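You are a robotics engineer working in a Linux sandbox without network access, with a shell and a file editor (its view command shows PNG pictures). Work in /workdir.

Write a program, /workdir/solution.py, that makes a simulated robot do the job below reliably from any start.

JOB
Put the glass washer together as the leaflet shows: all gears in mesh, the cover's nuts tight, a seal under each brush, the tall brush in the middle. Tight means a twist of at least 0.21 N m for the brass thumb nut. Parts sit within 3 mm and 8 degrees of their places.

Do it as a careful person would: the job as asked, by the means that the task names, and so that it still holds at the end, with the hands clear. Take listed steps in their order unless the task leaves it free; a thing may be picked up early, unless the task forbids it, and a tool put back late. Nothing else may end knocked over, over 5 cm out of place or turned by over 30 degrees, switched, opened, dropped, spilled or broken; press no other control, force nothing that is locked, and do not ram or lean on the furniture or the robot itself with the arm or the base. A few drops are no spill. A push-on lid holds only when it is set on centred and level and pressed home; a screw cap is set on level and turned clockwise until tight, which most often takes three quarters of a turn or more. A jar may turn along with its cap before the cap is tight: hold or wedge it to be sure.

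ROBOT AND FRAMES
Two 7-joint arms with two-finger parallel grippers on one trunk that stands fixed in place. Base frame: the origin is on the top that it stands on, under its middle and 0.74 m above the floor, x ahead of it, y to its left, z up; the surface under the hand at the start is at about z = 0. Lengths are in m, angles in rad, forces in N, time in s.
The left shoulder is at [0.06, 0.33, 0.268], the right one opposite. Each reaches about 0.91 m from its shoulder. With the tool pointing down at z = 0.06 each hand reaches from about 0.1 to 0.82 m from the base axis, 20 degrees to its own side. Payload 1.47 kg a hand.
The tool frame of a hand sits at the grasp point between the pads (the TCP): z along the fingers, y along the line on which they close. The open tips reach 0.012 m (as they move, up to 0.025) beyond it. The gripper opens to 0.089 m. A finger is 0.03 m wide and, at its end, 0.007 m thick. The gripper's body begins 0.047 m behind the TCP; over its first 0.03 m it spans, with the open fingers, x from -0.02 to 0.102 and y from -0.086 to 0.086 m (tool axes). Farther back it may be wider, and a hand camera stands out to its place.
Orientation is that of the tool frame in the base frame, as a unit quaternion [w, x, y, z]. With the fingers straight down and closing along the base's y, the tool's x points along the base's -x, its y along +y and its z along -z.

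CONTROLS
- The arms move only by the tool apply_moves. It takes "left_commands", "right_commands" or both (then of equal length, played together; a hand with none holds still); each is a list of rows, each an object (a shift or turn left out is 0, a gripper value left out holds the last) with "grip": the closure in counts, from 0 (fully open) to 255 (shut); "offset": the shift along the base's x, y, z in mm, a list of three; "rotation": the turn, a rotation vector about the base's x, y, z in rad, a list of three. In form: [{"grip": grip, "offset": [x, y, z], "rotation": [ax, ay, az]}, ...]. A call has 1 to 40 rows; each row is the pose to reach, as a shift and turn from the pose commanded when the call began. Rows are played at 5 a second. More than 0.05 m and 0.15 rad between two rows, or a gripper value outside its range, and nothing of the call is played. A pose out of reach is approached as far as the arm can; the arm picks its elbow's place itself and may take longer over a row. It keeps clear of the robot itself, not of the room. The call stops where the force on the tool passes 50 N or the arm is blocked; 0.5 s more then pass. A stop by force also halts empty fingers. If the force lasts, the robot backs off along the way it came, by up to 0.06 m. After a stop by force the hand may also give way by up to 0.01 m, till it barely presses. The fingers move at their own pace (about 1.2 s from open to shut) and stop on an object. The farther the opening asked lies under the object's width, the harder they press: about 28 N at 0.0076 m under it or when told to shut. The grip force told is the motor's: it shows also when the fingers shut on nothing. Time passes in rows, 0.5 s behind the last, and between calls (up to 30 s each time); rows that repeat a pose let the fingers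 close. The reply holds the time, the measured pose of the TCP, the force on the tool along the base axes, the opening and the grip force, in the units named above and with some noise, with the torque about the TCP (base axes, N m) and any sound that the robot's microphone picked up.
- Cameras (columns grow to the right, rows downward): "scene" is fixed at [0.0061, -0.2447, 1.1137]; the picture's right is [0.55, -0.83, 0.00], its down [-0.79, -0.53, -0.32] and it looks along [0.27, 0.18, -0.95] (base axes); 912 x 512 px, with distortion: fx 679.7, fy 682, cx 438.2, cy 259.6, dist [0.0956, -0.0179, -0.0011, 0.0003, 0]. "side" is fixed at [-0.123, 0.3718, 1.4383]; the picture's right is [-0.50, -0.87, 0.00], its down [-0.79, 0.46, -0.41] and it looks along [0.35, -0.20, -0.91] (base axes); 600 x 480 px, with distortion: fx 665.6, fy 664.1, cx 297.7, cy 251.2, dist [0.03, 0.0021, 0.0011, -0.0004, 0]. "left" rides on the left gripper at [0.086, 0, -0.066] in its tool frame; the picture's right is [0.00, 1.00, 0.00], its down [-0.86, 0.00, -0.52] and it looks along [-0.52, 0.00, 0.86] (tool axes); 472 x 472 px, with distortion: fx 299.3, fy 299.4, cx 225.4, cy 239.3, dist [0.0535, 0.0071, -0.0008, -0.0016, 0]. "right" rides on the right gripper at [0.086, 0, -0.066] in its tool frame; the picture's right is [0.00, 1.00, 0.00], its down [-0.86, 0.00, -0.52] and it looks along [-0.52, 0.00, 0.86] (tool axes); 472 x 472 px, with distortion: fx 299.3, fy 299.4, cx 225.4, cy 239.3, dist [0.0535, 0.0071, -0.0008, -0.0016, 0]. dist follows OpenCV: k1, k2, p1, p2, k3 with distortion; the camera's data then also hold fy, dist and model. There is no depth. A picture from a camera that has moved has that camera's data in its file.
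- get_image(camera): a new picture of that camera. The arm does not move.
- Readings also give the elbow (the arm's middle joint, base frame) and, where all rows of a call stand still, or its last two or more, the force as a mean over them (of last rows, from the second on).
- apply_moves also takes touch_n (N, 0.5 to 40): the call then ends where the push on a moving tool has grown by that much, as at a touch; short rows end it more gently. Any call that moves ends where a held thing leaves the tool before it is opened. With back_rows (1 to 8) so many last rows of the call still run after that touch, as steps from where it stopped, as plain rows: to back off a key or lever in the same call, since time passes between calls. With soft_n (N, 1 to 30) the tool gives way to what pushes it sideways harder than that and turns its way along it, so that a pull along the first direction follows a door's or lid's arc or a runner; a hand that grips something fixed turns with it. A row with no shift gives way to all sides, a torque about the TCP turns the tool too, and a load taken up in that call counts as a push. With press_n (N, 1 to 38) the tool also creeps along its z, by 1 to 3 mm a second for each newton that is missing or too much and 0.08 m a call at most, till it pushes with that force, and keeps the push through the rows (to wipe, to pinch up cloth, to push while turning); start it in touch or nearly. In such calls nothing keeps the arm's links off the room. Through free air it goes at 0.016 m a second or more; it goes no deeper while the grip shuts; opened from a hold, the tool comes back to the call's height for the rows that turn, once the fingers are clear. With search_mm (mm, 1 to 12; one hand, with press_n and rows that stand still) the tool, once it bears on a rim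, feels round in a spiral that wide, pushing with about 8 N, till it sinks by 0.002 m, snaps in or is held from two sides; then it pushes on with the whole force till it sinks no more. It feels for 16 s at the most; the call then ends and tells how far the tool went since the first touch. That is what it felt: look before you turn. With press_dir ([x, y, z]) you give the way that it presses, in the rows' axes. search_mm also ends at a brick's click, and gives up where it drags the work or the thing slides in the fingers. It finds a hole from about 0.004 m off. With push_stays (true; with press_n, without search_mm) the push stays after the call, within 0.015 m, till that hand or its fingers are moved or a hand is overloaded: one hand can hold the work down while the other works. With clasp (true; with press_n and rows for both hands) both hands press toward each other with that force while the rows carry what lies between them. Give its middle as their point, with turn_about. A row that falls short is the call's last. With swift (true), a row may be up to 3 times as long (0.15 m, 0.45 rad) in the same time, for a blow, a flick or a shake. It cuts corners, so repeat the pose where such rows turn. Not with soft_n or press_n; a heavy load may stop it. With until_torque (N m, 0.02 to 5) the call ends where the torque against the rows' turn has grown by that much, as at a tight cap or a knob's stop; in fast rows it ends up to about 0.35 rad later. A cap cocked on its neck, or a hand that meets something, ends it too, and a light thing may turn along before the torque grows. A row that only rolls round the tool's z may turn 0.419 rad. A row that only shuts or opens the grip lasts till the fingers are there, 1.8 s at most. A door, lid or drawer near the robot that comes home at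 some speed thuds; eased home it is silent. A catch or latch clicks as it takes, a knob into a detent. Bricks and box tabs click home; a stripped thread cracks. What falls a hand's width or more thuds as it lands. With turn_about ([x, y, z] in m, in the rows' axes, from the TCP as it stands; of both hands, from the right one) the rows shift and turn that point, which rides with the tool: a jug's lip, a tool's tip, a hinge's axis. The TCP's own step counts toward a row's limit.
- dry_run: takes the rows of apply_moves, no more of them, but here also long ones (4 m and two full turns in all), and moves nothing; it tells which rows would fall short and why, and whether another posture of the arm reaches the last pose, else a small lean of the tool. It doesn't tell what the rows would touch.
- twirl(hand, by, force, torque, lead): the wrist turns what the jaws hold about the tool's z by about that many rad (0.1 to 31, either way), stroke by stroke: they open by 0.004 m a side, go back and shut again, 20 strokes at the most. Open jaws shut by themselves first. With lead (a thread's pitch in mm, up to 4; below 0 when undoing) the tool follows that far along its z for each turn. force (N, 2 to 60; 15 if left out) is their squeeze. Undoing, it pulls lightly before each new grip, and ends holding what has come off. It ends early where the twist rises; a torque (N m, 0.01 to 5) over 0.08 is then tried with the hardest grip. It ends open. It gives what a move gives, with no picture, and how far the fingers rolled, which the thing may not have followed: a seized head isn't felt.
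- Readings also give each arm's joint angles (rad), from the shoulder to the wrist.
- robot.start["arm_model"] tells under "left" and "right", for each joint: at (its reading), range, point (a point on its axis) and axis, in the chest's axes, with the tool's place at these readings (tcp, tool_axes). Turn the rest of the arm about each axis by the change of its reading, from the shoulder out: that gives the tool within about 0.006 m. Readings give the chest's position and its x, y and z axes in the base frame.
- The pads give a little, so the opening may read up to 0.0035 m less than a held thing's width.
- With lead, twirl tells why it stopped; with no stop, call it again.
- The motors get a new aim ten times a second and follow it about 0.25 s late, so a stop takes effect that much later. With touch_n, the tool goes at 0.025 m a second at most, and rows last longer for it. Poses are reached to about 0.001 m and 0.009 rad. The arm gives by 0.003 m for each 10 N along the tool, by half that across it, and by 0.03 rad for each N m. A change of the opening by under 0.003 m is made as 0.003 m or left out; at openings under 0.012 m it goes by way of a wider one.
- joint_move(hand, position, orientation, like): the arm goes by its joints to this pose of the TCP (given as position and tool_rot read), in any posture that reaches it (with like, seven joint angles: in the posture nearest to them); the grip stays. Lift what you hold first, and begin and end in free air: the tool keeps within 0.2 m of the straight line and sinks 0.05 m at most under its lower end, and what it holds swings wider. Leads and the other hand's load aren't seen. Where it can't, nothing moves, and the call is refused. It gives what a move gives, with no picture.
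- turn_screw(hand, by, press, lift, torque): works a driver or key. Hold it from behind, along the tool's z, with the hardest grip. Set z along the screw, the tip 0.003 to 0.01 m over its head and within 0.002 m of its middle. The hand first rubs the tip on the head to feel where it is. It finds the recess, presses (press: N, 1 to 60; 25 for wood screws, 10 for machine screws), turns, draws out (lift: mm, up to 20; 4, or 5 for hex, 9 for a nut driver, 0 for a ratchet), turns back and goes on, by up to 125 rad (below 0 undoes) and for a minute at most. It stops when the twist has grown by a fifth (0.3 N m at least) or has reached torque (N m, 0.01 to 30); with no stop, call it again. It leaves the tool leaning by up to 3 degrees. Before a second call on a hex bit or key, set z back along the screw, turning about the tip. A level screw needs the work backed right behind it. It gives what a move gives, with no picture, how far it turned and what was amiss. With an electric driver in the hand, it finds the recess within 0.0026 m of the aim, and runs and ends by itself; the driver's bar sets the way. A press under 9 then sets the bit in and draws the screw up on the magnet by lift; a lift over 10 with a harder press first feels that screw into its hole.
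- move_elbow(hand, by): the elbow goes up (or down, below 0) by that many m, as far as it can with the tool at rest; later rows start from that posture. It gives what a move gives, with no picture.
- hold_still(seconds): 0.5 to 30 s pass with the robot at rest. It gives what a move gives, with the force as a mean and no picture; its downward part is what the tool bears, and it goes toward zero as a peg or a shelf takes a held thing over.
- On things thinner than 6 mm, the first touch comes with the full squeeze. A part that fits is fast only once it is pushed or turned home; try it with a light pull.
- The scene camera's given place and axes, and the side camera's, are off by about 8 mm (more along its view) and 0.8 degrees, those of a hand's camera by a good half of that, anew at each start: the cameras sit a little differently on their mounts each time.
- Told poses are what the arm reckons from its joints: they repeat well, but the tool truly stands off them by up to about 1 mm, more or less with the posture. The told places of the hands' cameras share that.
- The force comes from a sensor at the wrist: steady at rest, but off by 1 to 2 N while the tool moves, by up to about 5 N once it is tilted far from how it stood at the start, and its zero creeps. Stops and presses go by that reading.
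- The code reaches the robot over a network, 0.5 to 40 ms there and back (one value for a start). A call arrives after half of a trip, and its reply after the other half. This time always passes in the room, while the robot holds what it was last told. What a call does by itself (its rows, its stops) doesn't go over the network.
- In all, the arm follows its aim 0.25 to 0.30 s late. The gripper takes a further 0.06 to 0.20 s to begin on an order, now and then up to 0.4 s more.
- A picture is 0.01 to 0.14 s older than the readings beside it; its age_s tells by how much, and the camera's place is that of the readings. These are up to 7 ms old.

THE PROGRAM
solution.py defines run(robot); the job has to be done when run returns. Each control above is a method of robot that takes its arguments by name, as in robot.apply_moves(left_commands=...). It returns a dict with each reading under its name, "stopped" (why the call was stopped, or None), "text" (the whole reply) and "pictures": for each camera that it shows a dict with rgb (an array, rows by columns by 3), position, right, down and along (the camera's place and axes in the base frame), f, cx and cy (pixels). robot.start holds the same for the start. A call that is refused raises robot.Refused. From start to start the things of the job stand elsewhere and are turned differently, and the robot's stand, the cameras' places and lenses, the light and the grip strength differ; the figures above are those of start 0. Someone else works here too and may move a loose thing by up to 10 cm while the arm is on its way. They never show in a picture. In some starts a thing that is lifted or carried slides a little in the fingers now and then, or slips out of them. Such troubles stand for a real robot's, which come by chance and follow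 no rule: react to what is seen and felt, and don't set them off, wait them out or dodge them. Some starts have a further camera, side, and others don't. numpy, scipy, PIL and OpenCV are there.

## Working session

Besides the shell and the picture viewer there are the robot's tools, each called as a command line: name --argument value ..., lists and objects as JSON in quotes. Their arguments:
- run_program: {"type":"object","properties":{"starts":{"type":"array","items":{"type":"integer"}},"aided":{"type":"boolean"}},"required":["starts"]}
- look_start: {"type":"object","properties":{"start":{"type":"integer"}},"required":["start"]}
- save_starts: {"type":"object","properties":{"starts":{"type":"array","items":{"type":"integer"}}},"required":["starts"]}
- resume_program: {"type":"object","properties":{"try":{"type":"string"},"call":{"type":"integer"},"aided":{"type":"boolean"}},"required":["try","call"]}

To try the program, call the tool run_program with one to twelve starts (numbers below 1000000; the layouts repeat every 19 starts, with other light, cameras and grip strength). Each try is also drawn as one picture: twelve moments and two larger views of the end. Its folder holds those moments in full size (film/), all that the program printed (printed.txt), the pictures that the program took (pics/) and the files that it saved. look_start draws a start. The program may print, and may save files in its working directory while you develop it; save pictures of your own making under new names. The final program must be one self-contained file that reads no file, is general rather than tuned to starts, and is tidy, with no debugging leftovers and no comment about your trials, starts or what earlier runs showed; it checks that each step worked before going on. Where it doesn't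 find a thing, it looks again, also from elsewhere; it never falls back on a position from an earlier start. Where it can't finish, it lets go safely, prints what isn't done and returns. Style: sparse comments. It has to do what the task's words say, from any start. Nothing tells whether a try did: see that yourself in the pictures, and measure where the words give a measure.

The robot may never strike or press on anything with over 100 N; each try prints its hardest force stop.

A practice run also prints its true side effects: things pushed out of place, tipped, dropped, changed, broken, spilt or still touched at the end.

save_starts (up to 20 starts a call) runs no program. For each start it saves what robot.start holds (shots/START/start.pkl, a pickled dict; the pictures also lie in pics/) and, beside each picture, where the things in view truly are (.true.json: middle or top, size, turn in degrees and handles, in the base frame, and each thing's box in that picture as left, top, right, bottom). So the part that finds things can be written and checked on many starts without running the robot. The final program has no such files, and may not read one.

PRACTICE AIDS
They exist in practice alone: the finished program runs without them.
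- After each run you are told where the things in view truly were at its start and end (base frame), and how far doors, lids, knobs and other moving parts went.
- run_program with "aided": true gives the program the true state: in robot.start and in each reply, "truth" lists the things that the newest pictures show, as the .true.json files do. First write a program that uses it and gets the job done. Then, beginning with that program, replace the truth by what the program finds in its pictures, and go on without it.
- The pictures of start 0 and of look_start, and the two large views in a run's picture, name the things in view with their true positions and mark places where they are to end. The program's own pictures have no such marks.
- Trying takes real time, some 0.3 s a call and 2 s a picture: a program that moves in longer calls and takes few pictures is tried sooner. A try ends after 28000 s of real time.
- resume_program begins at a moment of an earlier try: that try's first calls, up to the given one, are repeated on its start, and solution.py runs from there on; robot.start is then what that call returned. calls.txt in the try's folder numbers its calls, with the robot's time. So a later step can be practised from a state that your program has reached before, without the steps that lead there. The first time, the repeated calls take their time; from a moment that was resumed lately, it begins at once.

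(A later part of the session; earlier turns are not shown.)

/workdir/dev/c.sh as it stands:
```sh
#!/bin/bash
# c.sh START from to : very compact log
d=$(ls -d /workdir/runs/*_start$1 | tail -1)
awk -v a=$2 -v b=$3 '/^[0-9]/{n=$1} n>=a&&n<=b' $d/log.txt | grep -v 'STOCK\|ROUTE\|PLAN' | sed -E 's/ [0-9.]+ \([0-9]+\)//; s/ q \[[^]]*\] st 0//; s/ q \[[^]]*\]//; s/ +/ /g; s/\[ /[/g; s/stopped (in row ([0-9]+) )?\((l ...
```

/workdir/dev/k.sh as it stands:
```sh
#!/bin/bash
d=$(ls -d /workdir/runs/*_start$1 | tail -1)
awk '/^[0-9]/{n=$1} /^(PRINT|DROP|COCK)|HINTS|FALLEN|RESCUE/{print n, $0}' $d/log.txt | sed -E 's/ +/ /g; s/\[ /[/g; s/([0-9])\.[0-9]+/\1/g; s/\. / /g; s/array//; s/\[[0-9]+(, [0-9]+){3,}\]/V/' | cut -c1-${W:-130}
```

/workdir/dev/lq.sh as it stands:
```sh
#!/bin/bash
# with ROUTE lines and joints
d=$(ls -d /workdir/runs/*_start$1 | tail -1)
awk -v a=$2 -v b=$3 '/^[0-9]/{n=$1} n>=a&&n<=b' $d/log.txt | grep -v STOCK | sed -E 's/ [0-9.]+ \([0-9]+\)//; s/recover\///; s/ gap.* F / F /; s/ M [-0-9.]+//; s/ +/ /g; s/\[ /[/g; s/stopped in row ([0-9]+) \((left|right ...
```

```bash
cd /workdir; dev/lq.sh 203 370 407; cat src/z_debug.py
```

```text
370 l survey/overview [469.9 560.5 300. ] h-0.0/24.8 F [-0.2 0.1 -0.1] q [-0.58 -0.29 -0.02 2.26 0.32 0.83 -0.78] st 0 
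 FALLEN gear [112. 366. 10.] share 0 [102.42 376.57 -40.74] 145 71 None
 FALLEN gear [124. -312. 10.] share 46 [112.12 -294.49 52.44] 27 -180 None
 FALLEN gear [504. -448. 76.] share 45 [541.38 -403.56 42.62] 84 57 None
 FALLEN gear [172. 358. 40.] share 51 [172.71 374.96 48.18] 42 45 None
 FALLEN gear [692. 690. 88.] share 21 [656.42 658.21 65.34] 117 -179 None
 FALLEN gear [620. 710. 46.] share 55 [607.84 725.82 15.99] 114 -164 None
 FALLEN gear [262. -136. 46.] share 74 [250.56 -96.6 28.72] 104 110 
 FALLEN gear [108. 296. 10.] share 0 [137.79 283.9 -32.59] 147 -6 None
 RESCUE PLAN right 71.4 (-85, 19, -69)
 RESCUE PLAN right 28.7 (105, 1, 109)
 ROUTE hazard 6.4 stops 2
372 l rescue/take/use/park/travel [389.6 464. 229.3] h-0.1/0.2 F [-0.3 0.2 -0.2] q [-0.4 -0.39 0.01 2.42 0. 1.1 -0.39] st 0 
 ROUTE hazard 5.3 stops 2
373 r rescue/take/travel [264.1 -132.5 170.1] h108.9/0.7 F [-0.1 0.6 0.5] q [0.61 -0.54 0.12 2.69 0.12 1.05 -1.25] st 0 
374 r rescue/take/travel [264.1 -132.6 170. ] h108.5/0.8 F [-0.1 0.4 0.4] q [0.61 -0.54 0.13 2.69 0.12 1.05 -1.24] st 0 
375 r rescue/take/settle [263.6 -133. 165.4] h108.5/0.8 F [-0.1 0.5 0.1] q [0.61 -0.53 0.13 2.7 0.12 1.04 -1.25] st 0 
376 r rescue/take/settle [265.1 -133.3 165.5] h108.5/0.8 F [-0.2 0.2 0.2] q [0.61 -0.53 0.12 2.7 0.12 1.04 -1.25] st 0 
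377 r rescue/take/settle [264.4 -132.3 165.5] h108.5/0.8 F [0.1 0.6 0.4] q [0.61 -0.53 0.13 2.7 0.12 1.04 -1.25] st 0 
378 r rescue/take/lower [264.2 -132.5 47.3] h108.5/0.8 F [0.3 0.3 0.4] q [0.61 -0.19 0.15 2.85 0.14 0.56 -1.26] st 0 
379 r rescue/take/lift/grip [264.2 -132.5 47.6] h108.5/0.8 F [0.1 0.4 0.6] q [0.61 -0.19 0.15 2.85 0.14 0.56 -1.26] st 0 
380 r rescue/take/lift/rise [263.7 -133.1 117.4] h108.5/0.8 F [-0.3 0.5 -0.2] q [0.61 -0.43 0.13 2.78 0.13 0.85 -1.25] st 0 
 ROUTE hazard 19.5 stops 2
381 r rescue/let_go/set_down/travel [263.8 -132.8 129.8] h108.5/0.8 F [0.1 0.2 -0.1] q [0.61 -0.46 0.13 2.76 0.13 0.9 -1.25] st 0 
382 r rescue/let_go/set_down/travel [227. -193.6 173.1] h118.3/4.4 F [-0.1 0.3 0. ] q [0.01 -1.06 0.54 2.88 0.55 1.34 -1.94] st 0 
383 r rescue/let_go/set_down/travel [219.9 -218.7 157.5] h121.3/3.1 F [0.1 0.2 -0.1] q [-0.25 -1.33 0.71 2.94 0.73 1.52 -2.24] st 0 
384 r rescue/let_go/set_down/travel [226.7 -252. 129.1] h122.8/1.0 F [0. 0.5 -0.1] q [-0.2 -1.27 0.68 3.05 0.67 1.36 -2.28] st 7 
385 r rescue/let_go/set_down/travel [233.6 -270.5 130.9] h118.0/-1.6 F [0.1 0.2 -0.3] q [0.46 -1.07 -0.11 3.08 -0.14 1.15 -1.59] st 114 STOP1: the arm was blocked (forearm on something outside); the commanded pose is now the measu
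386 r rescue/let_go/set_down/travel [226.1 -251.8 129.7] h122.4/0.8 F [0.3 0.3 0. ] q [-0.23 -1.3 0.71 3.04 0.7 1.39 -2.3 ] st 6 {'hardest press of base, trunk or arm so far': '469 N'}
PRINT 3 STOP1: the arm was blocked (forearm 
 ROUTE hazard 13.9 stops 2
387 r let_go/set_down/travel [225. -252.4 133.6] h122.4/0.8 F [0.3 0.3 -0.1] q [-0.25 -1.33 0.71 3.04 0.71 1.43 -2.32] st 5 {'hardest press of base, trunk or arm so far': '469 N'}
388 r let_go/set_down/travel [224.2 -251.6 134.4] h122.5/0.8 F [-0.2 0.3 -0.3] q [-0.24 -1.35 0.7 3.04 0.71 1.43 -2.31] st 6 {'hardest press of base, trunk or arm so far': '469 N'}
389 r let_go/set_down/travel [223.9 -250.8 136.3] h122.5/0.8 F [0.2 0. -0.2] q [-0.24 -1.35 0.7 3.04 0.7 1.44 -2.31] st 5 {'hardest press of base, trunk or arm so far': '469 N'}
390 r let_go/set_down/travel [226.7 -252.2 128.5] h122.5/0.8 F [-0.1 0.2 -0.1] q [-0.18 -1.27 0.67 3.05 0.67 1.35 -2.27] st 8 {'hardest press of base, trunk or arm so far': '469 N'}
391 r let_go/set_down/travel [225.7 -255.2 128. ] h122.2/0.9 F [0.2 0.3 -0.6] q [0.46 -1.09 -0.06 3.1 -0.04 1.14 -1.69] st 131 STOP1: the arm was blocked (forearm on something outside); the commanded pose is now the measured one {
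PRINT 3 STOP1: the arm was blocked (forearm 
 ROUTE hazard 12.3 stops 2
392 r let_go/set_down/travel [225.4 -254.6 370.3] h122.2/0.9 F [0. 0.2 0.2] q [0.48 -0.97 -0.04 2.35 -0.01 1.77 -1.67] st 77 {'hardest press of base, trunk or arm so far': '469 N'}
393 r let_go/set_down/travel [227.4 -252. 369.2] h122.8/1.1 F [-0.1 0.4 -0.2] q [-0.76 -1.22 0.41 2.31 0.44 2. -2.56] st 0 {'hardest press of base, trunk or arm so far': '469 N'}
394 r let_go/set_down/travel [228.9 -254.6 369.7] h121.4/0.4 F [0.1 0.4 -0.2] q [0.53 -0.98 -0.05 2.36 -0.04 1.76 -1.63] st 98 STOP1: the arm was blocked (forearm on something outside); the commanded pose is now the measured one {
395 r let_go/set_down/travel [226.9 -252.3 369.2] h122.8/1.0 F [-0.1 0.2 0. ] q [-0.65 -1.18 0.39 2.32 0.41 1.96 -2.48] st 0 {'hardest press of base, trunk or arm so far': '469 N'}
PRINT 3 STOP1: the arm was blocked (forearm 
 ROUTE hazard 22.7 stops 3
396 r let_go/set_down/travel [199.2 -224.2 287.9] h125.4/2.6 F [0. 0.5 0. ] q [-0.12 -1.23 0.35 2.62 0.37 1.75 -2.13] st 0 {'hardest press of base, trunk or arm so far': '469 N'}
397 r let_go/set_down/travel [182.4 -214.4 243.9] h126.4/2.7 F [-0.2 0.2 -0.3] q [0.05 -1.29 0.37 2.77 0.39 1.67 -2.02] st 0 {'hardest press of base, trunk or arm so far': '469 N'}
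398 r let_go/set_down/travel [165.9 -210.4 199.4] h127.4/2.6 F [0.1 0.3 -0.5] q [0.3 -1.32 0.35 2.92 0.37 1.57 -1.85] st 0 {'hardest press of base, trunk or arm so far': '469 N'}
399 r let_go/set_down/travel [187.2 -217.3 171.6] h125.7/2.1 F [-0.3 0.1 -0.1] q [-0.11 -1.47 0.62 2.96 0.65 1.64 -2.2 ] st 0 {'hardest press of base, trunk or arm so far': '469 N'}
400 r let_go/set_down/travel [205.6 -229.3 152.5] h124.5/1.5 F [0. 0.3 -0.1] q [-0.27 -1.5 0.74 2.98 0.76 1.63 -2.33] st 0 {'hardest press of base, trunk or arm so far': '469 N'}
401 r let_go/set_down/travel [226.4 -251.7 129. ] h122.8/1.1 F [0. 0.4 -0.1] q [-0.16 -1.25 0.65 3.05 0.64 1.33 -2.25] st 8 {'hardest press of base, trunk or arm so far': '469 N'}
402 r let_go/set_down/travel [228.8 -257. 129.4] h121.7/1.1 F [-0.1 0.5 -0.4] q [0.46 -1.08 -0.08 3.09 -0.06 1.14 -1.68] st 157 STOP1: the arm was blocked (forearm on something outside); the commanded pose is now the measured one 
403 r let_go/set_down/travel [226. -251.9 129.1] h122.5/1.0 F [0.2 0.1 0.1] q [-0.12 -1.23 0.61 3.06 0.61 1.31 -2.21] st 9 {'hardest press of base, trunk or arm so far': '469 N'}
PRINT 3 STOP1: the arm was blocked (forearm 
 ROUTE hazard 12.9 stops 2
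404 r let_go/set_down/travel [223.2 -252.2 136.4] h122.5/1.0 F [0.1 0.3 -0.3] q [-0.28 -1.38 0.72 3.03 0.73 1.48 -2.35] st 5 {'hardest press of base, trunk or arm so far': '469 N'}
405 r let_go/set_down/travel [223.3 -252.2 136.4] h122.5/1.0 F [0.1 0.3 -0.2] q [-0.28 -1.38 0.72 3.03 0.73 1.47 -2.35] st 5 {'hardest press of base, trunk or arm so far': '469 N'}
406 r let_go/set_down/travel [226.4 -252.2 128.7] h122.5/0.9 F [0. 0.1 -0.4] q [-0.2 -1.29 0.68 3.05 0.68 1.37 -2.28] st 9 {'hardest press of base, trunk or arm so far': '469 N'}
407 r let_go/set_down/travel [232.2 -266.7 129.4] h119.1/-1.1 F [0. 0.1 -0.2] q [0.45 -1.07 -0.09 3.08 -0.11 1.14 -1.62] st 176 STOP1: the arm was blocked (forearm on something outside); the commanded pose is now the measured one 
PRINT sim 814 s, real 2184 s, cpu 453 s


# ======== development only
import pickle, sys, time, traceback
np.set_printoptions(precision=2, suppress=True, linewidth=250)
_L = open('log.txt', 'w'); _V = []; _T0 = time.time(); _S = {'n': 0, 't': 0}
def _log(*a): print(*a, file=_L, flush=True)
def _where(): return '/'.join(f.name for f in traceback.extract_stack()[:-2] if f.name in Job.__dict__ and f.name not in ('run', 'persist') or f.name in ('travel', 'settle', 'lower', 'grip', 'roll', 'rise', 'feel_for_hole', 'bear_down'))
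def _lean(T): return np.degrees(np.arcsin(T[2, 0]))
def _hook(owner, name, after):
    f = owner[name] if isinstance(owner, dict) else getattr(owner, name)
    def g(*a, **k):
        x = f(*a, **k); after(x, *a, **k); return x
    owner.__setitem__(name, g) if isinstance(owner, dict) else setattr(owner, name, g)
def _read(x, arm, r):
    if not hasattr(arm, 'aim'): return
    _S['n'] += 1; _S['t'] = r['time']
    ex = {k: v for k, v in r.items() if k not in arm.robot.start and 'allow' not in k and 'mean' not in k and 'stop' not in k}
    _log(f"{_S['n']} {r['time']:.1f} ({time.time() - _T0:.0f}) {arm.name[0]} {_where()}", arm.pose[:3, 3].round(1), f'h{heading_of(arm.pose):.1f}/{_lean(arm.pose):.1f} gap {arm.gap:.1f} g', r[arm.name + '_grip_force'], 'F', arm.wrench[:3], f'M {arm.wrench[5]:.2f}', 'q', arm.joints, f'st {arm.strain(arm.joints[None])[0]:.0f}', (r['stopped'] or '')[:130], ex or '')
_hook(Arm, 'read', _read)
def _pk(p): return p and (p.kind.name, p.pose.copy())
def _look(v, arm):
    _S['n'] += 1; b = arm.bench; v.n = _S['n']
    _V.append(dict(n=v.n, hand=arm.name, tag=_where(), position=v.tool[:3, 3].copy(), gap=v.gap, mount=v.mount, parts=[_pk(p) for p in b.parts()], load=_pk(arm.load), fitted=[_pk(p) for p in b.fitted], trays=b.trays))
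_hook(Arm, 'look', _look)
def _measure(x, view, part, others, slack):
    if 'sighting' not in [f.name for f in traceback.extract_stack()]:
        _log(f'  MEASURE {view.n} {part.kind.name} slack {slack}', x[0][:3, 3], 'moved', (x[0] - part.pose)[:2, 3], f'{wrap(azimuth(x[0][:, 0]) - azimuth(part.pose[:, 0])):.2f} share {x[1]:.2f}')
_hook(globals(), 'measure', _measure)
_hook(globals(), 'measure_held', lambda x, v, l, *a: _log(f'  HELD {v.n} {l.kind.name}', (x[0] - l.pose)[:3, 3], (1000 * turn_between(l.pose, x[0])).round(), f'share {x[1]:.2f}'))
_hook(globals(), 'calibrate', lambda x, v, b=None: _log('  MOUNT', (inverse(MOUNT) @ x[0])[:3, 3], 1000 * turn_between(np.eye(4), inverse(MOUNT) @ x[0])))
_hook(Job, 'take_stock', lambda x, j, v: _log('  STOCK', x, ' '.join('%s(%d,%d,%d)' % (p.kind.name[:2], *p.position) for p in j.bench.loose)))
_hook(Arm, 'route', lambda x, a, g, d: _log(f'  ROUTE hazard {x[1]:.1f} stops {len(x[0])}', x[0][-1]))
_hook(Job, 'plan_grasp', lambda x, j, a, p, s: _log('  PLAN', a.name, p.kind.name, p.position, round(x[0], 1), round(lean_of(x[1]))))
_hook(Job, 'plan_rescue', lambda x, j, a, p: _log('  RESCUE PLAN', a.name, round(x[0], 1), x[1] is not None and (round(lean_of(x[1])), round(lean_of(p.pose @ x[1])), round(heading_of(p.pose @ x[1])))))
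_hook(globals(), 'fit_fallen', lambda x, k, p, v, o: _log('  FALLEN', k.name, p, 'share', int(100 * x[1]), carry(x[0], (0, 0, k.height / 2)), round(tilt_of(x[0])), round(azimuth(x[0][:, 2])), '' if x[1] > .58 else 'None'))
_run = run
_print = print
def print(*a, **k):
    _print(*a, **k)
    if 'file' not in k: _print('PRINT', *a, file=_L, flush=True)
def run(robot):
    try: _run(robot)
    finally:
        pickle.dump(_V, open('views.pkl', 'wb')); print(f"sim {_S['t']:.0f} s, real {time.time() - _T0:.0f} s, cpu {time.process_time():.0f} s")
```

```bash
cd /workdir; dev/k.sh 213 | grep -v 'FALLEN.*None' | tail -40; echo; dev/k.sh 205 | grep -v 'FALLEN.*None' | tail -40
```

```text
610 RESCUE PLAN right 32 (95, 5, 11)
610 RESCUE PLAN right 32 (85, -5, 11)
681 FALLEN short brush [288 -262 28.] share 79 [292 -267 29] 89 -36 
681 RESCUE PLAN right 8 (-45, 44, 144)
681 RESCUE PLAN right 7 (-35, 54, 144)
746 DROP short brush 0 [245 203 128]
747 PRINT 16 X short brush
813 FALLEN short brush [428 290 28.] share 77 [428 284 30] 89 -34 
813 RESCUE PLAN left 63 (-115, -26, 146)
813 RESCUE PLAN left 27 (95, 6, -34)
883 FALLEN short brush [400 256 34.] share 72 [396 253 29] 90 -104 
883 RESCUE PLAN left 23 (-55, 35, 76)
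883 RESCUE PLAN left 7 (-45, 45, 76)
930 DROP short brush 0 [228 387 99]
931 PRINT 17 X short brush
990 FALLEN short brush [334 350 28.] share 87 [342 347 30] 90 -10 
990 RESCUE PLAN left 26 (85, -5, -9)
990 RESCUE PLAN left 10 (-55, 35, 170)
1038 DROP tall brush 0 [394 -394 213]
1039 PRINT 18 X tall brush
1101 FALLEN tall brush [168 -292 28.] share 65 [164 -281 28 ] 90 106 
1101 FALLEN tall brush [198 -240 58.] share 60 [177 -262 49] 117 129 
1101 RESCUE PLAN right 60 (-85, 5, -74)
1101 RESCUE PLAN right 23 (-45, 45, -74)
1108 PRINT 18 the right arm fell short
1172 FALLEN tall brush [164 -292 22.] share 66 [165 -281 29] 91 107 
1172 RESCUE PLAN right 68 (-45, 46, -73)
1172 RESCUE PLAN right 62 (-35, 56, -73)
1178 PRINT 18 the hand met something at the tall brush
1245 FALLEN tall brush [162 -292 22.] share 70 [164 -281 29] 91 106 
1245 FALLEN tall brush [194 -240 52.] share 65 [182 -256 57 ] 122 137 
1245 RESCUE PLAN right 73 (-85, 6, -74)
1245 RESCUE PLAN right 39 (-35, 56, -74)
1251 PRINT 18 the right arm fell short
1320 FALLEN tall brush [168 -292 28.] share 71 [164 -281 29] 91 106 
1320 FALLEN tall brush [198 -240 58.] share 58 [177 -261 50] 121 134 
1320 RESCUE PLAN right 80 (-85, 6, -74)
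1320 RESCUE PLAN right 77 (-45, 46, -74)
1320 PRINT 18 no tall brush stands ready
1323 PRINT sim 2315 s, real 5707 s, cpu 995 s

59 DROP pinion 0 [302 -209 117]
60 PRINT 0 X pinion
106 PRINT 0 the pinion is not in the hand as it should be
152 DROP gear 0 [182 -476 151]
153 PRINT 1 X gear
222 DROP gear 0 [299 -165 140]
223 PRINT 3 X gear
277 PRINT 5 the hand met something at the gear
338 FALLEN gear [102 -422 58.] share 65 [56 -436 17] 112 -158 
338 RESCUE PLAN right 24 (-55, 57, 24)
338 RESCUE PLAN right 76 (-55, 57, 24)
340 PRINT 5 the right arm has no clear way
400 FALLEN gear [102 -426 58.] share 64 [57 -435 20] 109 -159 
400 FALLEN gear [172 -22 160.] share 62 [196 -6 94] 134 3 
400 RESCUE PLAN right 42 (-55, 54, 23)
400 RESCUE PLAN right 72 (-55, 54, 23)
402 PRINT 5 the right arm has no clear way
462 FALLEN gear [102 -422 64.] share 63 [56 -435 19] 109 -159 
462 FALLEN gear [136 70 160.] share 58 [130 51 82 ] 105 -101 
462 RESCUE PLAN right 55 (-75, 35, 23)
462 RESCUE PLAN right 75 (-55, 55, 23)
464 PRINT 5 the right arm has no clear way
524 FALLEN gear [102 -422 64.] share 61 [54 -436 19] 109 -158 
524 FALLEN gear [136 70 160.] share 63 [184 36 84] 134 4 
524 FALLEN gear [172 -22 160.] share 58 [166 -8 166] 44 -173 
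524 RESCUE PLAN left 79 (-125, 9, -169)
524 RESCUE PLAN left 29 (115, -19, 0)
531 PRINT 5 the fingers missed the gear
561 DROP nut 0 [403 -215 156]
562 PRINT 8 X nut
702 PRINT sim 1350 s, real 3989 s, cpu 629 s
```

```bash
cd /workdir/dev; cat cont.py; cat py; cat mock.py | head -80
```

```text
import re
SH=[367,360,362,360,303,350,363,360,364,345,320,368,362,315,310,313,358,368,355]
class R:
    def __init__(s,n): s.start=pickle.load(open(f'/workdir/shots/{n}/start.pkl','rb'))
A={h[0]:Arm(R(0),h,Bench()) for h in('left','right')}
def logs():
    for f in sorted(glob.glob('/workdir/runs/*/log.txt')):
        s=int(f.split('start')[1].split('/')[0])
        for l in open(f):
            m=re.match(r'(\d+) [\d.]+ \(\d+\) ([lr]) .* q \[([^\]]*)\]',l)
            if m: yield f.split('/')[3],s%19,int(m[1]),m[2],np.array(m[3].split(),float),'blocked' in l
#!/bin/bash
# py < script : runs a script with off.py loaded
cd /workdir/dev; export OMP_NUM_THREADS=1 OPENBLAS_NUM_THREADS=1
f=/workdir/dev/_t$$.py; (echo "from off import *; import off"; cat) > $f; python $f "$@"; rm $f
# kinematic dry test of the planner on all layouts, with perfect perception
from off import *
import off
WALL={6:-505,14:-510,3:-560,9:-560,7:-650}
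class Robot:
    class Refused(Exception):pass
    def __init__(s,n):
        s.start=pickle.load(open(f'/workdir/shots/{n}/start.pkl','rb'));s.r=dict(s.start);s.n=0;s.ext=np.zeros(3);s.worst=(0,'')
    def bind(s,job): s.job=job;s.A={a.name:a for a in job.arms};s.cmd={a.name:a.chain(a.joints[None])[0][0] for a in job.arms}
    def visit(s,h,Q):
        a=s.A[h];T,ax,pv=a.chain(Q);e=np.vstack([pv[:,3]-55*ax[:,3],pv[:,3]+15*ax[:,3]]);s.n+=1
        if s.n>2 and len(Q)>1:
            st=a.strain(Q).max()
            if st>s.worst[0]: s.worst=(round(st),h[0],s.job.to_do[0].kind.name if s.job.to_do else '-',T[a.strain(Q).argmax(),:3,3].round(),Q[a.strain(Q).argmax()].round(1))
            s.ext=np.maximum(s.ext,[e[:,1].max()+58,58-e[:,1].min(),0])
        s.r[h+'_position']=T[-1,:3,3]/1000;s.r[h+'_tool_rot']=np.roll(Rotation.from_matrix(T[-1,:3,:3]).as_quat(),1);s.r[h+'_joint angles']=Q[-1];s.r['stopped']=None
    def joint_move(s,hand,position,orientation,like):
        a=s.A[hand];G=frame(1000*np.array(position),Rotation.from_quat(np.roll(orientation,-1)).as_matrix());q,m,_=a.solve(np.array([like]),G[None],4)
        if m[0]>2: print('  unreachable',G[:3,3],m)
        s.visit(hand,np.linspace(a.joints,q[0],20));s.cmd[hand]=G;return s.r
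    def apply_moves(s,**kw):
        h='left' if 'left_commands' in kw else 'right';a=s.A[h];q=a.joints[None];Q=[];assert len(kw[h+'_commands'])<=40
        for row in kw[h+'_commands']:
            G=nudged(s.cmd[h],np.r_[row['offset'],1000*np.array(row['rotation'])]);q=a.solve(q,G[None],3)[0];Q.append(q[0])
            if 'grip' in row:
                g=WIDE*(1-row['grip']/255);w=s.job.to_do[0].kind.width if s.job.to_do else 0;w=w*(abs(g-FORK)>.01)*(abs(g-FLAT)>.01);s.r[h+'_finger_gap']=max(g,w)/1000;s.r[h+'_grip_force']=20*(g<w)
        short={11:7,25:7,36:14.8,4:5}.get(kw.get('touch_n'),0)
        if short and not (short==7 and s.job.to_do[0].kind is SEAL): G=raised(G,short);Q.append(a.solve(q,G[None],3)[0][0])
        s.cmd[h]=G;s.visit(h,np.array(Q));s.r['stopped']='touch' if short else None;s.r[h+'_ft_torque']=[0,0,.3*(0<length(row['rotation'])<.06)]
        if 'until_torque' in kw: s.r['stopped']='torque'
        return s.r
    def hold_still(s,seconds): return s.r
def layout(n):
    T=fulltruth(n);P=[p for p in T if p.kind is PINION][0];b=[p for p in T if p.kind is SHORT_BRUSH and p.position[0]>380][0];C=[p for p in T if p.kind is COVER][0]
    R=upright(*P.position[:2],0,azimuth(b.position-P.position)-azimuth([140,194.5]));L=spun(at_height(C.pose,0),90)
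    T=[p for p in T if p.kind is not SEAL]+[Part(SEAL,R@upright(70,-17+55*k,5)) for k in range(5)]
    if n==4:T.append(Part(GEAR,upright(168,-445,5)))
    if n==14:T.append(Part(SHORT_BRUSH,upright(180,590,5)))
    return T,[(R@upright(15,93),np.array([165,145])),(L@upright(-40,0),np.array([165,145]))]
for n in (map(int,sys.argv[1:]) if len(sys.argv)>1 else range(19)):
    T,trays=layout(n);r=Robot(n);job=Job(r);r.bind(job);log=[];t=time.time()
    class V: pass
    def look(a): v=V();v.tool=a.pose;v.mount=MOUNT.copy();v.channels={'glint':np.zeros((30,30),np.float32)};v.project=lambda X:X[:,:2];return v
    Arm.bear_down=lambda a,z,f,s,r:(a.line(at_height(a.aim,z+1.5 if f==36 else z-1)),setattr(a,"wrench",a.wrench+9));Arm.look=look;off.calibrate=lambda v,b=None:(MOUNT.copy(),b and b.pose);off.find_trays=lambda v:trays
    off.find=lambda k,v,o,*a:[p for p in T if p.kind is k];off.measure=lambda v,p,*a:(p.pose,1);off.measure_held=lambda v,l,*g:(l.pose,1)
    def wrapm(o,name,f):
        g=getattr(o,name)
        def w(*a):
            x=g(*a);m=f(x,*a)
            if m:log.append(m)
            return x
        setattr(o,name,w)
    pg={}
    wrapm(job,'plan_grasp',lambda x,a,p,s:pg.update({(a,p):x[0]}))
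    wrapm(job,'choose',lambda x,s,P:'HEMMED' if not x else ('%s%s(%d,%d)h%d/%d:%.0f'%(x[1].name[0],s.kind.name[:2].upper(),*x[2].position[:2],heading_of(x[2].pose@x[0]),round(lean_of(x[0])),pg[x[1],x[2]])) if (abs(lean_of(x[0]))>1 and s.kind.height<50) or pg[x[1],x[2]]>9+6*(s.kind is PINION) else '')
    wrapm(job,'stroke',lambda x,a,l:'' if x==[130,-130] and abs(a.joints[2])<.3 else 'st%d..%d'%tuple(x)+'%s(%d,%d)h%d,q%.1f'%(a.name[0],*a.pose[:2,3],heading_of(a.pose),a.joints[2]))
    for a in job.arms: wrapm(a,'route',lambda x,*g:'!%.0f%s'%(x[1],'v'*(len(x[0])>2)) if x[1]>14 else '')
    try: job.run();job.stand_clear()
    except Trouble as e: log.append('FAIL '+str(e))
    print(n,r.worst[:3] if r.worst[0]>3 and r.worst[2]!='-' else '',' '.join(log),flush=True)
```

```bash
cd /workdir; dev/k.sh 213 | grep -v 'FALLEN.*None' | head -12; grep -n 'passe\|its limit' runs/028_start213/log.txt | cut -c1-260
```

```text
285 PRINT 12 the seal slipped out of the hand
349 PRINT 12 stopped in row 2 (right hand): the force on the tool passed 
385 PRINT 13 the hand met something at the seal
407 DROP seal 0 [408 -271 162]
408 PRINT 13 X seal
473 FALLEN seal [384 -130 10.] share 81 [385 -129 9] 89 -93 
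473 RESCUE PLAN right 33 (-75, 14, 87)
473 RESCUE PLAN right 33 (-75, 14, 87)
544 DROP short brush 0 [398 -208 122]
545 PRINT 14 X short brush
610 FALLEN short brush [506 -140 22.] share 76 [508 -138 24] 90 11 
610 RESCUE PLAN right 32 (95, 5, 11)
438:349 493.0 (1107) r fit/push_home [347.8  45.7 107.8] h62.0/0.5 gap 16.4 g 0.3 F [ 0.  -1.1 -0.1] M 0.01 q [ 0.88  0.17  0.04  2.2  -0.01  0.76 -0.16] st 0 stopped in row 2 (right hand): the force on the tool passed its limit at 50 N (the readings are from 
439:PRINT 12 stopped in row 2 (right hand): the force on the tool passed 
```

```bash
cd /workdir; W=200 dev/c.sh 213 278 286; W=200 dev/c.sh 213 328 388 | grep -v overview; sed -n 438p runs/028_start213/log.txt; grep -n '^349\|^ *349' runs/028_start213/calls.txt | head
```

```text
278 r take/travel [340.2 -236.8 70. ] h-180.0/-0.1 34.4 g 0.0 F [0.3 -0.3 -0.5] M 0.00 
279 r fetch/take [340.2 -236.8 70.2] h-180.0/-0.1 34.4 g 0.1 F [0.4 -0.3 -0.4] M 0.00 
 MEASURE 280 seal slack 6 [339.46 -236.78 5. ] moved [-0.84 0.29] 0.00 share 0.84
 MEASURE 280 seal slack 18 [339.47 -236.77 5. ] moved [-0.83 0.31] 0.00 share 0.81
281 r take/settle [339.5 -236.3 64.9] h-180.0/-0.1 34.4 g 0.0 F [-0.3 0.1 -0.5] M 0.00 
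282 r take/lower [339.1 -236.5 31.8] h-180.0/-0.1 34.4 g 0.1 F [-0.2 0. -0.4] M 0.00 
283 r lift/grip [339.1 -236.5 32. ] h-180.0/-0.1 23.2 g 2.4 F [-0.2 -0.1 -0.5] M 0.00 STOP1 held thing
284 r lift/grip [339.2 -236.5 32.2] h180.0/-0.1 23.6 g 1.8 F [-0.2 0.1 -0.3] M 0.00 
285 r lift/rise [339.2 -237.1 102.4] h-180.0/0.0 22.4 g 0.0 F [0. 0.3 0.7] M -0.01 
PRINT 12 the seal slipped out of the hand
286 r recover/let_go [338.7 -236.8 212. ] h-180.0/-0.1 19.6 g 0.1 F [-0.1 -0.1 -0.7] M -0.01 
328 r fit/push_home [348.4 43.9 167.7] h62.5/1.1 8.8 g 0.9 F [-0.5 5. 13. ] M -0.01 
329 r push_home/rise [347. 38.2 172.5] h62.0/0.0 8.4 g 0.0 F [-0.1 -0.3 -0.3] M -0.01 
330 r fit/push_home [347.7 45. 172.9] h62.0/0.0 8.4 g 0.0 F [-0.3 -0.4 -0.3] M -0.01 
331 r push_home/bear_down [347.7 45.1 169.9] h62.0/0.0 8.4 g 0.1 F [0.1 -0.5 -0.8] M -0.01 
332 r push_home/bear_down [347.6 45.2 166.8] h62.0/0.0 8.4 g 0.0 F [-0.2 0. -0.7] M -0.01 
333 r push_home/bear_down [347.8 45.6 166.3] h62.0/0.0 8.4 g 0.0 F [-0.8 -0.9 3.1] M -0.01 
334 r push_home/bear_down [347.6 45.4 166.1] h62.0/0.1 8.4 g 0.0 F [-1.6 -1.7 7.7] M -0.01 
335 r push_home/bear_down [347.5 45.5 165.7] h62.0/0.1 8.4 g 0.7 F [-3.3 -4.3 12.9] M -0.02 
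336 r push_home/bear_down [346.8 44.7 163.4] h62.0/0.0 8.8 g 0.4 F [-4.6 -4.8 15.4] M -0.01 
337 r push_home/bear_down [346.2 43.7 160.7] h62.0/0.4 8.4 g 0.0 F [-2.4 -3. 13.1] M -0.04 
338 r fit/push_home [347.3 44.7 173. ] h62.0/0.0 8.4 g 0.1 F [-0.3 0.1 -0.5] M -0.01 
339 r push_home/grip [347.3 44.8 173. ] h62.0/0.0 16.4 g 0.1 F [-0.3 0.3 -0.7] M -0.01 
340 r push_home/bear_down [347.5 45. 162.4] h62.0/0.0 16.4 g 0.1 F [0.2 -0.2 -0.5] M 0.00 
341 r push_home/bear_down [348.3 46.1 160.5] h62.0/0.2 16.8 g 1.1 F [-3.8 -5. 13.6] M -0.02 
342 r push_home/bear_down [348.1 45.7 152.5] h62.0/0.4 16.8 g 0.8 F [-2.9 -2.8 12.8] M -0.01 
343 r push_home/bear_down [347.7 45.9 143.8] h62.0/0.6 16.4 g 0.0 F [0. -0.9 10.5] M 0.00 
344 r push_home/bear_down [347.7 45.6 134.1] h62.1/0.5 16.4 g 0.0 F [-0.7 -0.2 10.2] M 0.00 
345 r push_home/bear_down [347.6 45.6 124.4] h62.0/0.6 16.4 g 0.1 F [-0.2 -0.3 10. ] M 0.00 
346 r push_home/bear_down [347.7 45.8 114.9] h62.0/0.5 16.4 g 0.0 F [-0.2 -0.9 10.9] M -0.01 
347 r push_home/bear_down [347.9 46.1 107.6] h62.0/0.6 16.4 g 0.3 F [-0.1 -1.2 10.9] M 0.01 
348 r push_home/rise [347.9 46. 107.5] h62.0/0.7 16.4 g 0.5 F [-1. -1.9 14.9] M 0.00 
349 r fit/push_home [347.8 45.7 107.8] h62.0/0.5 16.4 g 0.3 F [0. -1.1 -0.1] M 0.01 STOP2 force on t
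PRINT 12 STOP2 force on t
350 r recover/let_go [347.7 45.7 210.7] h62.0/0.6 16.4 g 0.1 F [0.3 -0.2 -1. ] M -0.01 
351 r park/travel [390.3 -336.8 230. ] h0.1/-0.1 16.4 g 0.1 F [0.2 -0.1 -0.6] M -0.01 
 MEASURE 354 cover slack 1.5 [307.23 1.9 68. ] moved [-0.74 -0.86] 0.22 share 0.93
358 l reach_over/travel [348. 45.2 173. ] h-5.2/-0.1 88.8 g 0.1 F [-0.2 1. 0.5] M 0.01 
359 l reach_over/grip [348. 45.3 173. ] h-5.2/-0.1 8.8 g 0.0 F [-0.4 1. 0.2] M 0.00 
360 l push_home/bear_down [348.1 44.9 169.5] h-5.2/-0.1 8.8 g 0.0 F [0. 0.8 0.4] M 0.01 
361 l push_home/bear_down [348.1 45.2 166.3] h-5.2/-0.1 8.8 g 0.0 F [-0.2 1.3 0.2] M 0.01 
362 l push_home/bear_down [348.1 45. 163. ] h-5.2/-0.1 8.8 g 0.1 F [-0.6 1.2 0.2] M 0.01 
363 l push_home/bear_down [348.3 45. 160.9] h-5.2/-0.1 8.8 g 0.1 F [-0.5 1.1 -0.2] M 0.01 
364 l push_home/bear_down [347.7 45.1 159.1] h-5.2/-0.1 8.8 g 0.0 F [-0.2 1.2 0.3] M 0.01 
365 l fit/push_home [347.7 45.2 172.9] h-5.2/0.0 8.8 g 0.1 F [0.1 1.3 -0.2] M 0.01 
366 l push_home/grip [347.7 45.3 172.7] h-5.2/-0.1 16.8 g 0.0 F [0.2 1.3 -0.3] M 0.01 
367 l push_home/bear_down [347.8 45.4 163.1] h-5.2/-0.1 16.8 g 0.0 F [0. 1. 0.1] M 0.00 
368 l push_home/bear_down [348.1 44.9 153. ] h-5.2/-0.1 16.8 g 0.0 F [-0.2 1.1 0.2] M 0.01 
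369 l push_home/bear_down [348.1 45.1 142. ] h-5.2/-0.1 16.8 g 0.0 F [-0.3 0.9 0. ] M 0.02 
370 l push_home/bear_down [347.9 44.9 133.3] h-5.2/-0.1 16.8 g 0.1 F [-0.1 1.6 -0.2] M 0.01 
371 l push_home/bear_down [348. 44.9 122.9] h-5.2/-0.1 16.8 g 0.0 F [-0.2 1.1 0.2] M 0.01 
372 l push_home/bear_down [347.9 44.9 112.3] h-5.2/-0.1 16.8 g 0.1 F [-0.5 1. 0. ] M 0.01 
373 l push_home/bear_down [348.3 44.7 108.1] h-5.2/0.0 16.8 g 0.0 F [0.1 1. 0.3] M 0.02 
374 l push_home/rise [348.3 44.5 108. ] h-5.0/-0.0 16.8 g 0.7 F [-2.2 2.8 6.6] M 0.03 
375 l fit/push_home [348.2 44.9 173.3] h-5.2/0.0 16.8 g 0.2 F [-0.2 1.4 -0.3] M 0.00 
376 l fit/push_home [348.2 44.9 172.9] h-5.2/-0.1 16.8 g 0.1 F [-0.3 1.2 -0.3] M 0.01 
378 l park/travel [348.1 44.9 190.1] h-5.2/0.0 16.8 g 0.0 F [0. 1.4 0.2] M 0.01 
379 l park/travel [389.8 342.9 230. ] h-0.2/-0.2 16.8 g 0.0 F [-0.4 1. 0.2] M 0.01 
380 r take/travel [336.6 -457.6 169.1] h49.6/15.3 16.4 g 0.1 F [-0.1 0. -1. ] M -0.01 
381 r take/travel [336.1 -457.4 73.2] h50.3/15.4 34.4 g 0.0 F [0. -0.2 -0.7] M 0.00 
382 r fetch/take [336.1 -457.4 73.2] h50.3/15.4 34.4 g 0.1 F [0. -0.4 -1. ] M 0.01 
 MEASURE 383 seal slack 6 [336.48 -456.52 5. ] moved [-0.81 0.09] -0.00 share 0.80
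 MEASURE 383 seal slack 18 [336.48 -456.52 5. ] moved [-0.8 0.08] -0.00 share 0.82
384 r take/settle [335. -457.4 67.6] h50.2/15.2 34.4 g 0.1 F [0.1 -0.5 -0.8] M 0.01 
385 r take/lower [335.6 -458.2 42. ] h50.1/15.2 34.4 g 0.0 F [0.1 0.7 -0.5] M 0.01 STOP7 force on t
PRINT 13 the hand met something at the seal
386 r recover/let_go [334.8 -457.9 152.3] h50.1/15.2 34.4 g 0.1 F [-0.2 -0.2 -0.8] M -0.01 
387 r park/travel [335.5 -458.4 170. ] h50.1/15.1 34.4 g 0.1 F [0. 0.1 -1.1] M -0.01 
388 r park/travel [390.3 -338. 230.4] h0.1/0.2 34.4 g 0.1 F [-0.1 -0.5 -0.8] M -0.01 
349 493.0 (1107) r fit/push_home [347.8  45.7 107.8] h62.0/0.5 gap 16.4 g 0.3 F [ 0.  -1.1 -0.1] M 0.01 q [ 0.88  0.17  0.04  2.2  -0.01  0.76 -0.16] st 0 stopped in row 2 (right hand): the force on the tool passed its limit at 50 N (the readings are from after the stop); the commande 
349:349 493.0 s apply_moves
```

```bash
cd /workdir; grep -H 'its limit' runs/0[12]*/log.txt | grep -v PRINT | sed -E 's/ [0-9.]+ \([0-9]+\)//; s/ q \[[^]]*\]//; s/ +/ /g' | cut -c1-220; cat runs/028_start213/printed.txt | head -8; ls runs/028_start213
```

```text
runs/012_start47/log.txt:339 r fit/put_on/take/travel [242.3 113.1 160.5] h82.5/0.1 gap 18.0 g 0.0 F [ 0.7 -0.9 0.7] M 0.000 st 0 stopped (right hand): the force on the tool passed its limit at 70 N (the readings are fro
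runs/013_start39/log.txt:281 r fit/lower [255.9 -1.9 165.5] h47.6/0.4 gap 17.3 g 2.8 F [-1.1 -2.9 4.6] M -0.010 st 0 stopped in row 3 (right hand): the force on the tool passed its limit at 55 N (the readings are from af
runs/013_start39/log.txt:332 r fit/lower [256. -2.5 162.1] h-0.1/-0.5 gap 16.1 g 2.9 F [-1.6 -5.9 7.7] M 0.010 st 0 stopped in row 4 (right hand): the force on the tool passed its limit at 56 N (the readings are from aft
runs/013_start39/log.txt:380 r fit/lower [255.9 -2.7 161.5] h0.3/-0.1 gap 16.8 g 7.4 F [-2.3 -6.2 7.2] M 0.000 st 0 stopped in row 4 (right hand): the force on the tool passed its limit at 53 N (the readings are from aft
runs/013_start39/log.txt:416 r fit/lower [256. -2.4 161.6] h-0.2/-0.2 gap 16.3 g 7.2 F [-1.4 -6.4 7.9] M 0.010 st 0 stopped in row 4 (right hand): the force on the tool passed its limit at 55 N (the readings are from aft
runs/013_start39/log.txt:441 r fit/lower [256.1 -2.7 161.6] h-0.2/-0.3 gap 16.3 g 8.1 F [-2.1 -6.1 7.4] M -0.010 st 0 stopped in row 4 (right hand): the force on the tool passed its limit at 57 N (the readings are from a
runs/013_start39/log.txt:457 r fit/lower [255.8 -2.5 161.6] h-0.2/0.0 gap 16.8 g 10.8 F [-2.1 -6.1 7.6] M -0.050 st 0 stopped in row 4 (right hand): the force on the tool passed its limit at 58 N (the readings are from a
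runs/013_start39/log.txt:512 r fit/lower [255.6 -2.9 161.7] h-0.1/0.2 gap 16.3 g 4.0 F [-1.6 -4.8 6.1] M 0.000 st 0 stopped in row 4 (right hand): the force on the tool passed its limit at 56 N (the readings are from aft
runs/013_start42/log.txt:302 r fit/lower [268.7 -38.8 162.3] h67.2/-0.5 gap 14.7 g 0.0 F [-1. -1.6 3.7] M 0.020 st 0 stopped in row 4 (right hand): the force on the tool passed its limit at 61 N (the readings are from af
runs/013_start42/log.txt:431 r fit/lower [348.2 45.6 154.6] h62.3/-0.3 gap 14.1 g 0.1 F [0.1 0.6 0.1] M -0.010 st 0 stopped in row 5 (right hand): the force on the tool passed its limit at 50 N (the readings are from aft
runs/013_start42/log.txt:478 r fit/lower [267.6 43.3 158.9] h87.1/0.0 gap 15.7 g 0.0 F [ 0.2 0.7 -0.1] M -0.010 st 0 stopped in row 4 (right hand): the force on the tool passed its limit at 58 N (the readings are from af
runs/013_start43/log.txt:361 r fit/lower [283.7 -66.9 166.3] h45.3/0.0 gap 14.4 g 0.1 F [-1.1 -1.7 6.6] M -0.040 st 0 stopped in row 3 (right hand): the force on the tool passed its limit at 61 N (the readings are from a
runs/013_start43/log.txt:415 r fit/lower [282.3 -68.9 162. ] h-0.2/-0.1 gap 15.5 g 1.5 F [-1.3 -4.8 7.4] M -0.020 st 0 stopped in row 3 (right hand): the force on the tool passed its limit at 59 N (the readings are from 
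runs/013_start43/log.txt:548 r fit/lower [ 252.6 -117.7 161.4] h34.9/-0.1 gap 15.8 g 0.0 F [-0.5 -0.8 3.9] M -0.040 st 0 stopped in row 4 (right hand): the force on the tool passed its limit at 58 N (the readings are fro
runs/013_start44/log.txt:338 r fit/lower [334.9 111.4 164.7] h77.7/0.3 gap 14.7 g 0.1 F [-0.6 -0.2 2.8] M 0.010 st 0 stopped in row 4 (right hand): the force on the tool passed its limit at 56 N (the readings are from af
runs/013_start44/log.txt:432 r fit/lower [291. 148.2 155.8] h72.6/0.1 gap 14.1 g 0.8 F [ 1.3 -2.3 3.7] M 0.020 st 0 stopped in row 4 (right hand): the force on the tool passed its limit at 57 N (the readings are from aft
runs/013_start44/log.txt:479 r fit [331.6 193.5 158.9] h72.4/0.3 gap 16.4 g 0.0 F [-1.2 -0.9 2. ] M 0.000 st 0 stopped in row 3 (right hand): the force on the tool passed its limit at 50 N (the readings are from after th
runs/013_start52/log.txt:283 r fit/lower [333.5 105.7 165.8] h73.7/0.2 gap 16.7 g 0.6 F [-1.5 -2.1 3.4] M 0.020 st 0 stopped in row 3 (right hand): the force on the tool passed its limit at 55 N (the readings are from af
runs/013_start52/log.txt:336 l fit/lower [333.8 103.7 160.5] h0.1/0.3 gap 16.7 g 0.2 F [-1.8 -0.5 4.7] M 0.030 st 0 stopped in row 4 (left hand): the force on the tool passed its limit at 60 N (the readings are from afte
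runs/013_start52/log.txt:444 r fit/lower [335.5 186.8 108.8] h68.4/-0.0 gap 15.7 g 0.1 F [-0.6 -1.2 1.8] M -0.010 st 0 stopped in row 12 (right hand): the force on the tool passed its limit at 50 N (the readings are from
runs/013_start53/log.txt:302 r fit/lower [195.3 -23. 165.8] h68.6/0.7 gap 16.4 g 0.7 F [-0.8 -2. 6. ] M 0.000 st 0 stopped in row 3 (right hand): the force on the tool passed its limit at 55 N (the readings are from afte
runs/013_start53/log.txt:317 r fit/lower [195.3 -23.5 162.1] h-0.2/-0.1 gap 17.6 g 3.7 F [-1.7 -4.3 7.4] M -0.020 st 0 stopped in row 4 (right hand): the force on the tool passed its limit at 58 N (the readings are from 
runs/013_start53/log.txt:371 r fit/lower [195.1 -23.2 161.8] h-0.2/0.2 gap 17.2 g 2.5 F [-1.7 -4.6 7.8] M -0.030 st 0 stopped in row 4 (right hand): the force on the tool passed its limit at 60 N (the readings are from a
runs/013_start53/log.txt:417 r fit/lower [195.4 -23.4 161.5] h-0.3/-0.2 gap 16.4 g 2.0 F [-1.1 -3.4 7. ] M -0.010 st 0 stopped in row 4 (right hand): the force on the tool passed its limit at 58 N (the readings are from 
runs/013_start53/log.txt:454 r fit/lower [195.4 -23.8 161.4] h-0.2/-0.2 gap 16.4 g 1.7 F [-1.6 -4.3 7.2] M -0.010 st 0 stopped in row 4 (right hand): the force on the tool passed its limit at 56 N (the readings are from 
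runs/013_start53/log.txt:479 r fit/lower [196. -23.8 161.1] h0.0/-0.1 gap 16.8 g 2.7 F [-2. -5. 7.9] M -0.010 st 0 stopped in row 4 (right hand): the force on the tool passed its limit at 58 N (the readings are from afte
runs/013_start53/log.txt:495 r fit/lower [195. -23.3 161.3] h-0.1/0.2 gap 16.8 g 4.1 F [-1. -3. 5.8] M -0.020 st 0 stopped in row 3 (right hand): the force on the tool passed its limit at 56 N (the readings are from afte
runs/019_start64/log.txt:431 r fit/push_home/bear_down [389.3 50.3 123.1] h65.0/0.8 gap 23.1 g 2.7 F [-1.6 1.1 0.6] M 0.01 st 0 stopped in row 2 (right hand): the force on the tool passed its limit at 50 N (the readings 
runs/019_start64/log.txt:452 r fit/push_home/bear_down [388.8 50.6 124. ] h45.0/0.4 gap 18.5 g 0.1 F [-0.1 0.8 -0.3] M 0.00 st 0 stopped in row 3 (right hand): the force on the tool passed its limit at 50 N (the readings
runs/019_start65/log.txt:401 r fit/push_home/bear_down [293.2 34.7 123.7] h43.7/0.5 gap 26.0 g 1.1 F [ 0.4 -0.4 -0.1] M 0.00 st 0 stopped in row 4 (right hand): the force on the tool passed its limit at 50 N (the reading
runs/019_start65/log.txt:514 r fit/push_home/bear_down [242.3 7.4 107.7] h48.7/0.2 gap 23.1 g 0.1 F [ 0.5 -0.1 0.1] M -0.01 st 0 stopped in row 3 (right hand): the force on the tool passed its limit at 50 N (the readings
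runs/021_start72/log.txt:437 r fit/push_home/bear_down [278.8 -19.9 108.3] h78.6/0.2 gap 17.6 g 0.0 F [ 0.5 -0.4 1.8] M 0.01 st 0 stopped in row 1 (right hand): the force on the tool passed its limit at 50 N (the reading
runs/021_start74/log.txt:450 r fit/push_home/bear_down [301.6 -45. 108.6] h48.7/0.5 gap 18.0 g 0.1 F [-1.8 -2.4 3.7] M 0.05 st 0 stopped in row 1 (right hand): the force on the tool passed its limit at 50 N (the readings
runs/024_start120/log.txt:499 r fit/push_home/bear_down [330.8 190.9 159.2] h72.3/1.0 gap 8.4 g 0.5 F [-0.5 -0.8 1.6] M 0.00 st 0 stopped in row 2 (right hand): the force on the tool passed its limit at 60 N (the reading
runs/025_start0/log.txt:488 l recover/rescue/take/travel [ 353.8 -282.3 133.2] h-126.6/60.0 gap 88.6 g 0.0 F [-1.2 0.4 0.6] M 0.16 st 0 stopped in row 3 (right hand): the force on the tool passed its limit at 63 N (the r
runs/025_start1/log.txt:269 r recover/let_go/set_down/travel [ 283.7 -239.9 107.7] h-25.7/0.3 gap 23.2 g 10.2 F [-1.4 -1.6 -0.3] M 0.02 st 0 stopped in row 2 (right hand): the force on the tool passed its limit at 135 N 
runs/025_start1/log.txt:272 r recover/let_go/set_down/travel [ 280. -241.5 107. ] h-26.1/-0.4 gap 23.2 g 10.2 F [-1.4 -0.2 2.9] M 0.04 st 0 stopped in row 2 (right hand): the force on the tool passed its limit at 59 N (t
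runs/025_start1/log.txt:275 r let_go/set_down/travel [ 285.9 -240. 106. ] h-25.5/0.1 gap 23.2 g 10.4 F [-0.2 -1.1 -0.3] M 0.01 st 0 stopped in row 2 (right hand): the force on the tool passed its limit at 77 N (the readi
runs/025_start2/log.txt:587 r recover/rescue/let_go/set_down/travel [437.9 267.6 183.5] h78.4/2.2 gap 37.6 g 27.3 F [-0.7 0.2 -7.8] M 0.03 st 13 stopped in row 1 (right hand): the force on the tool passed its limit at 50
runs/025_start3/log.txt:311 r fit/push_home [342.8 175.1 158.1] h55.2/0.8 gap 8.6 g 0.8 F [-0.4 0.4 1.3] M 0.01 st 0 stopped in row 1 (right hand): the force on the tool passed its limit at 53 N (the readings are from af
runs/025_start7/log.txt:547 r recover/rescue/look_round/travel [ 507.3 -545.2 209.2] h-31.8/-0.6 gap 88.7 g 0.1 F [-0.2 1.4 0.2] M -0.01 st 76 stopped (right hand): the force on the tool passed its limit at 50 N (the rea
runs/028_start213/log.txt:349 r fit/push_home [347.8 45.7 107.8] h62.0/0.5 gap 16.4 g 0.3 F [ 0. -1.1 -0.1] M 0.01 st 0 stopped in row 2 (right hand): the force on the tool passed its limit at 50 N (the readings are from
12 the seal slipped out of the hand
12 stopped in row 2 (right hand): the force on the tool passed 
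13 the hand met something at the seal
13 X seal
14 X short brush
16 X short brush
17 X short brush
18 X tall brush
calls.txt
film
film.png
log.txt
pics
printed.txt
solution.py
views.pkl
```

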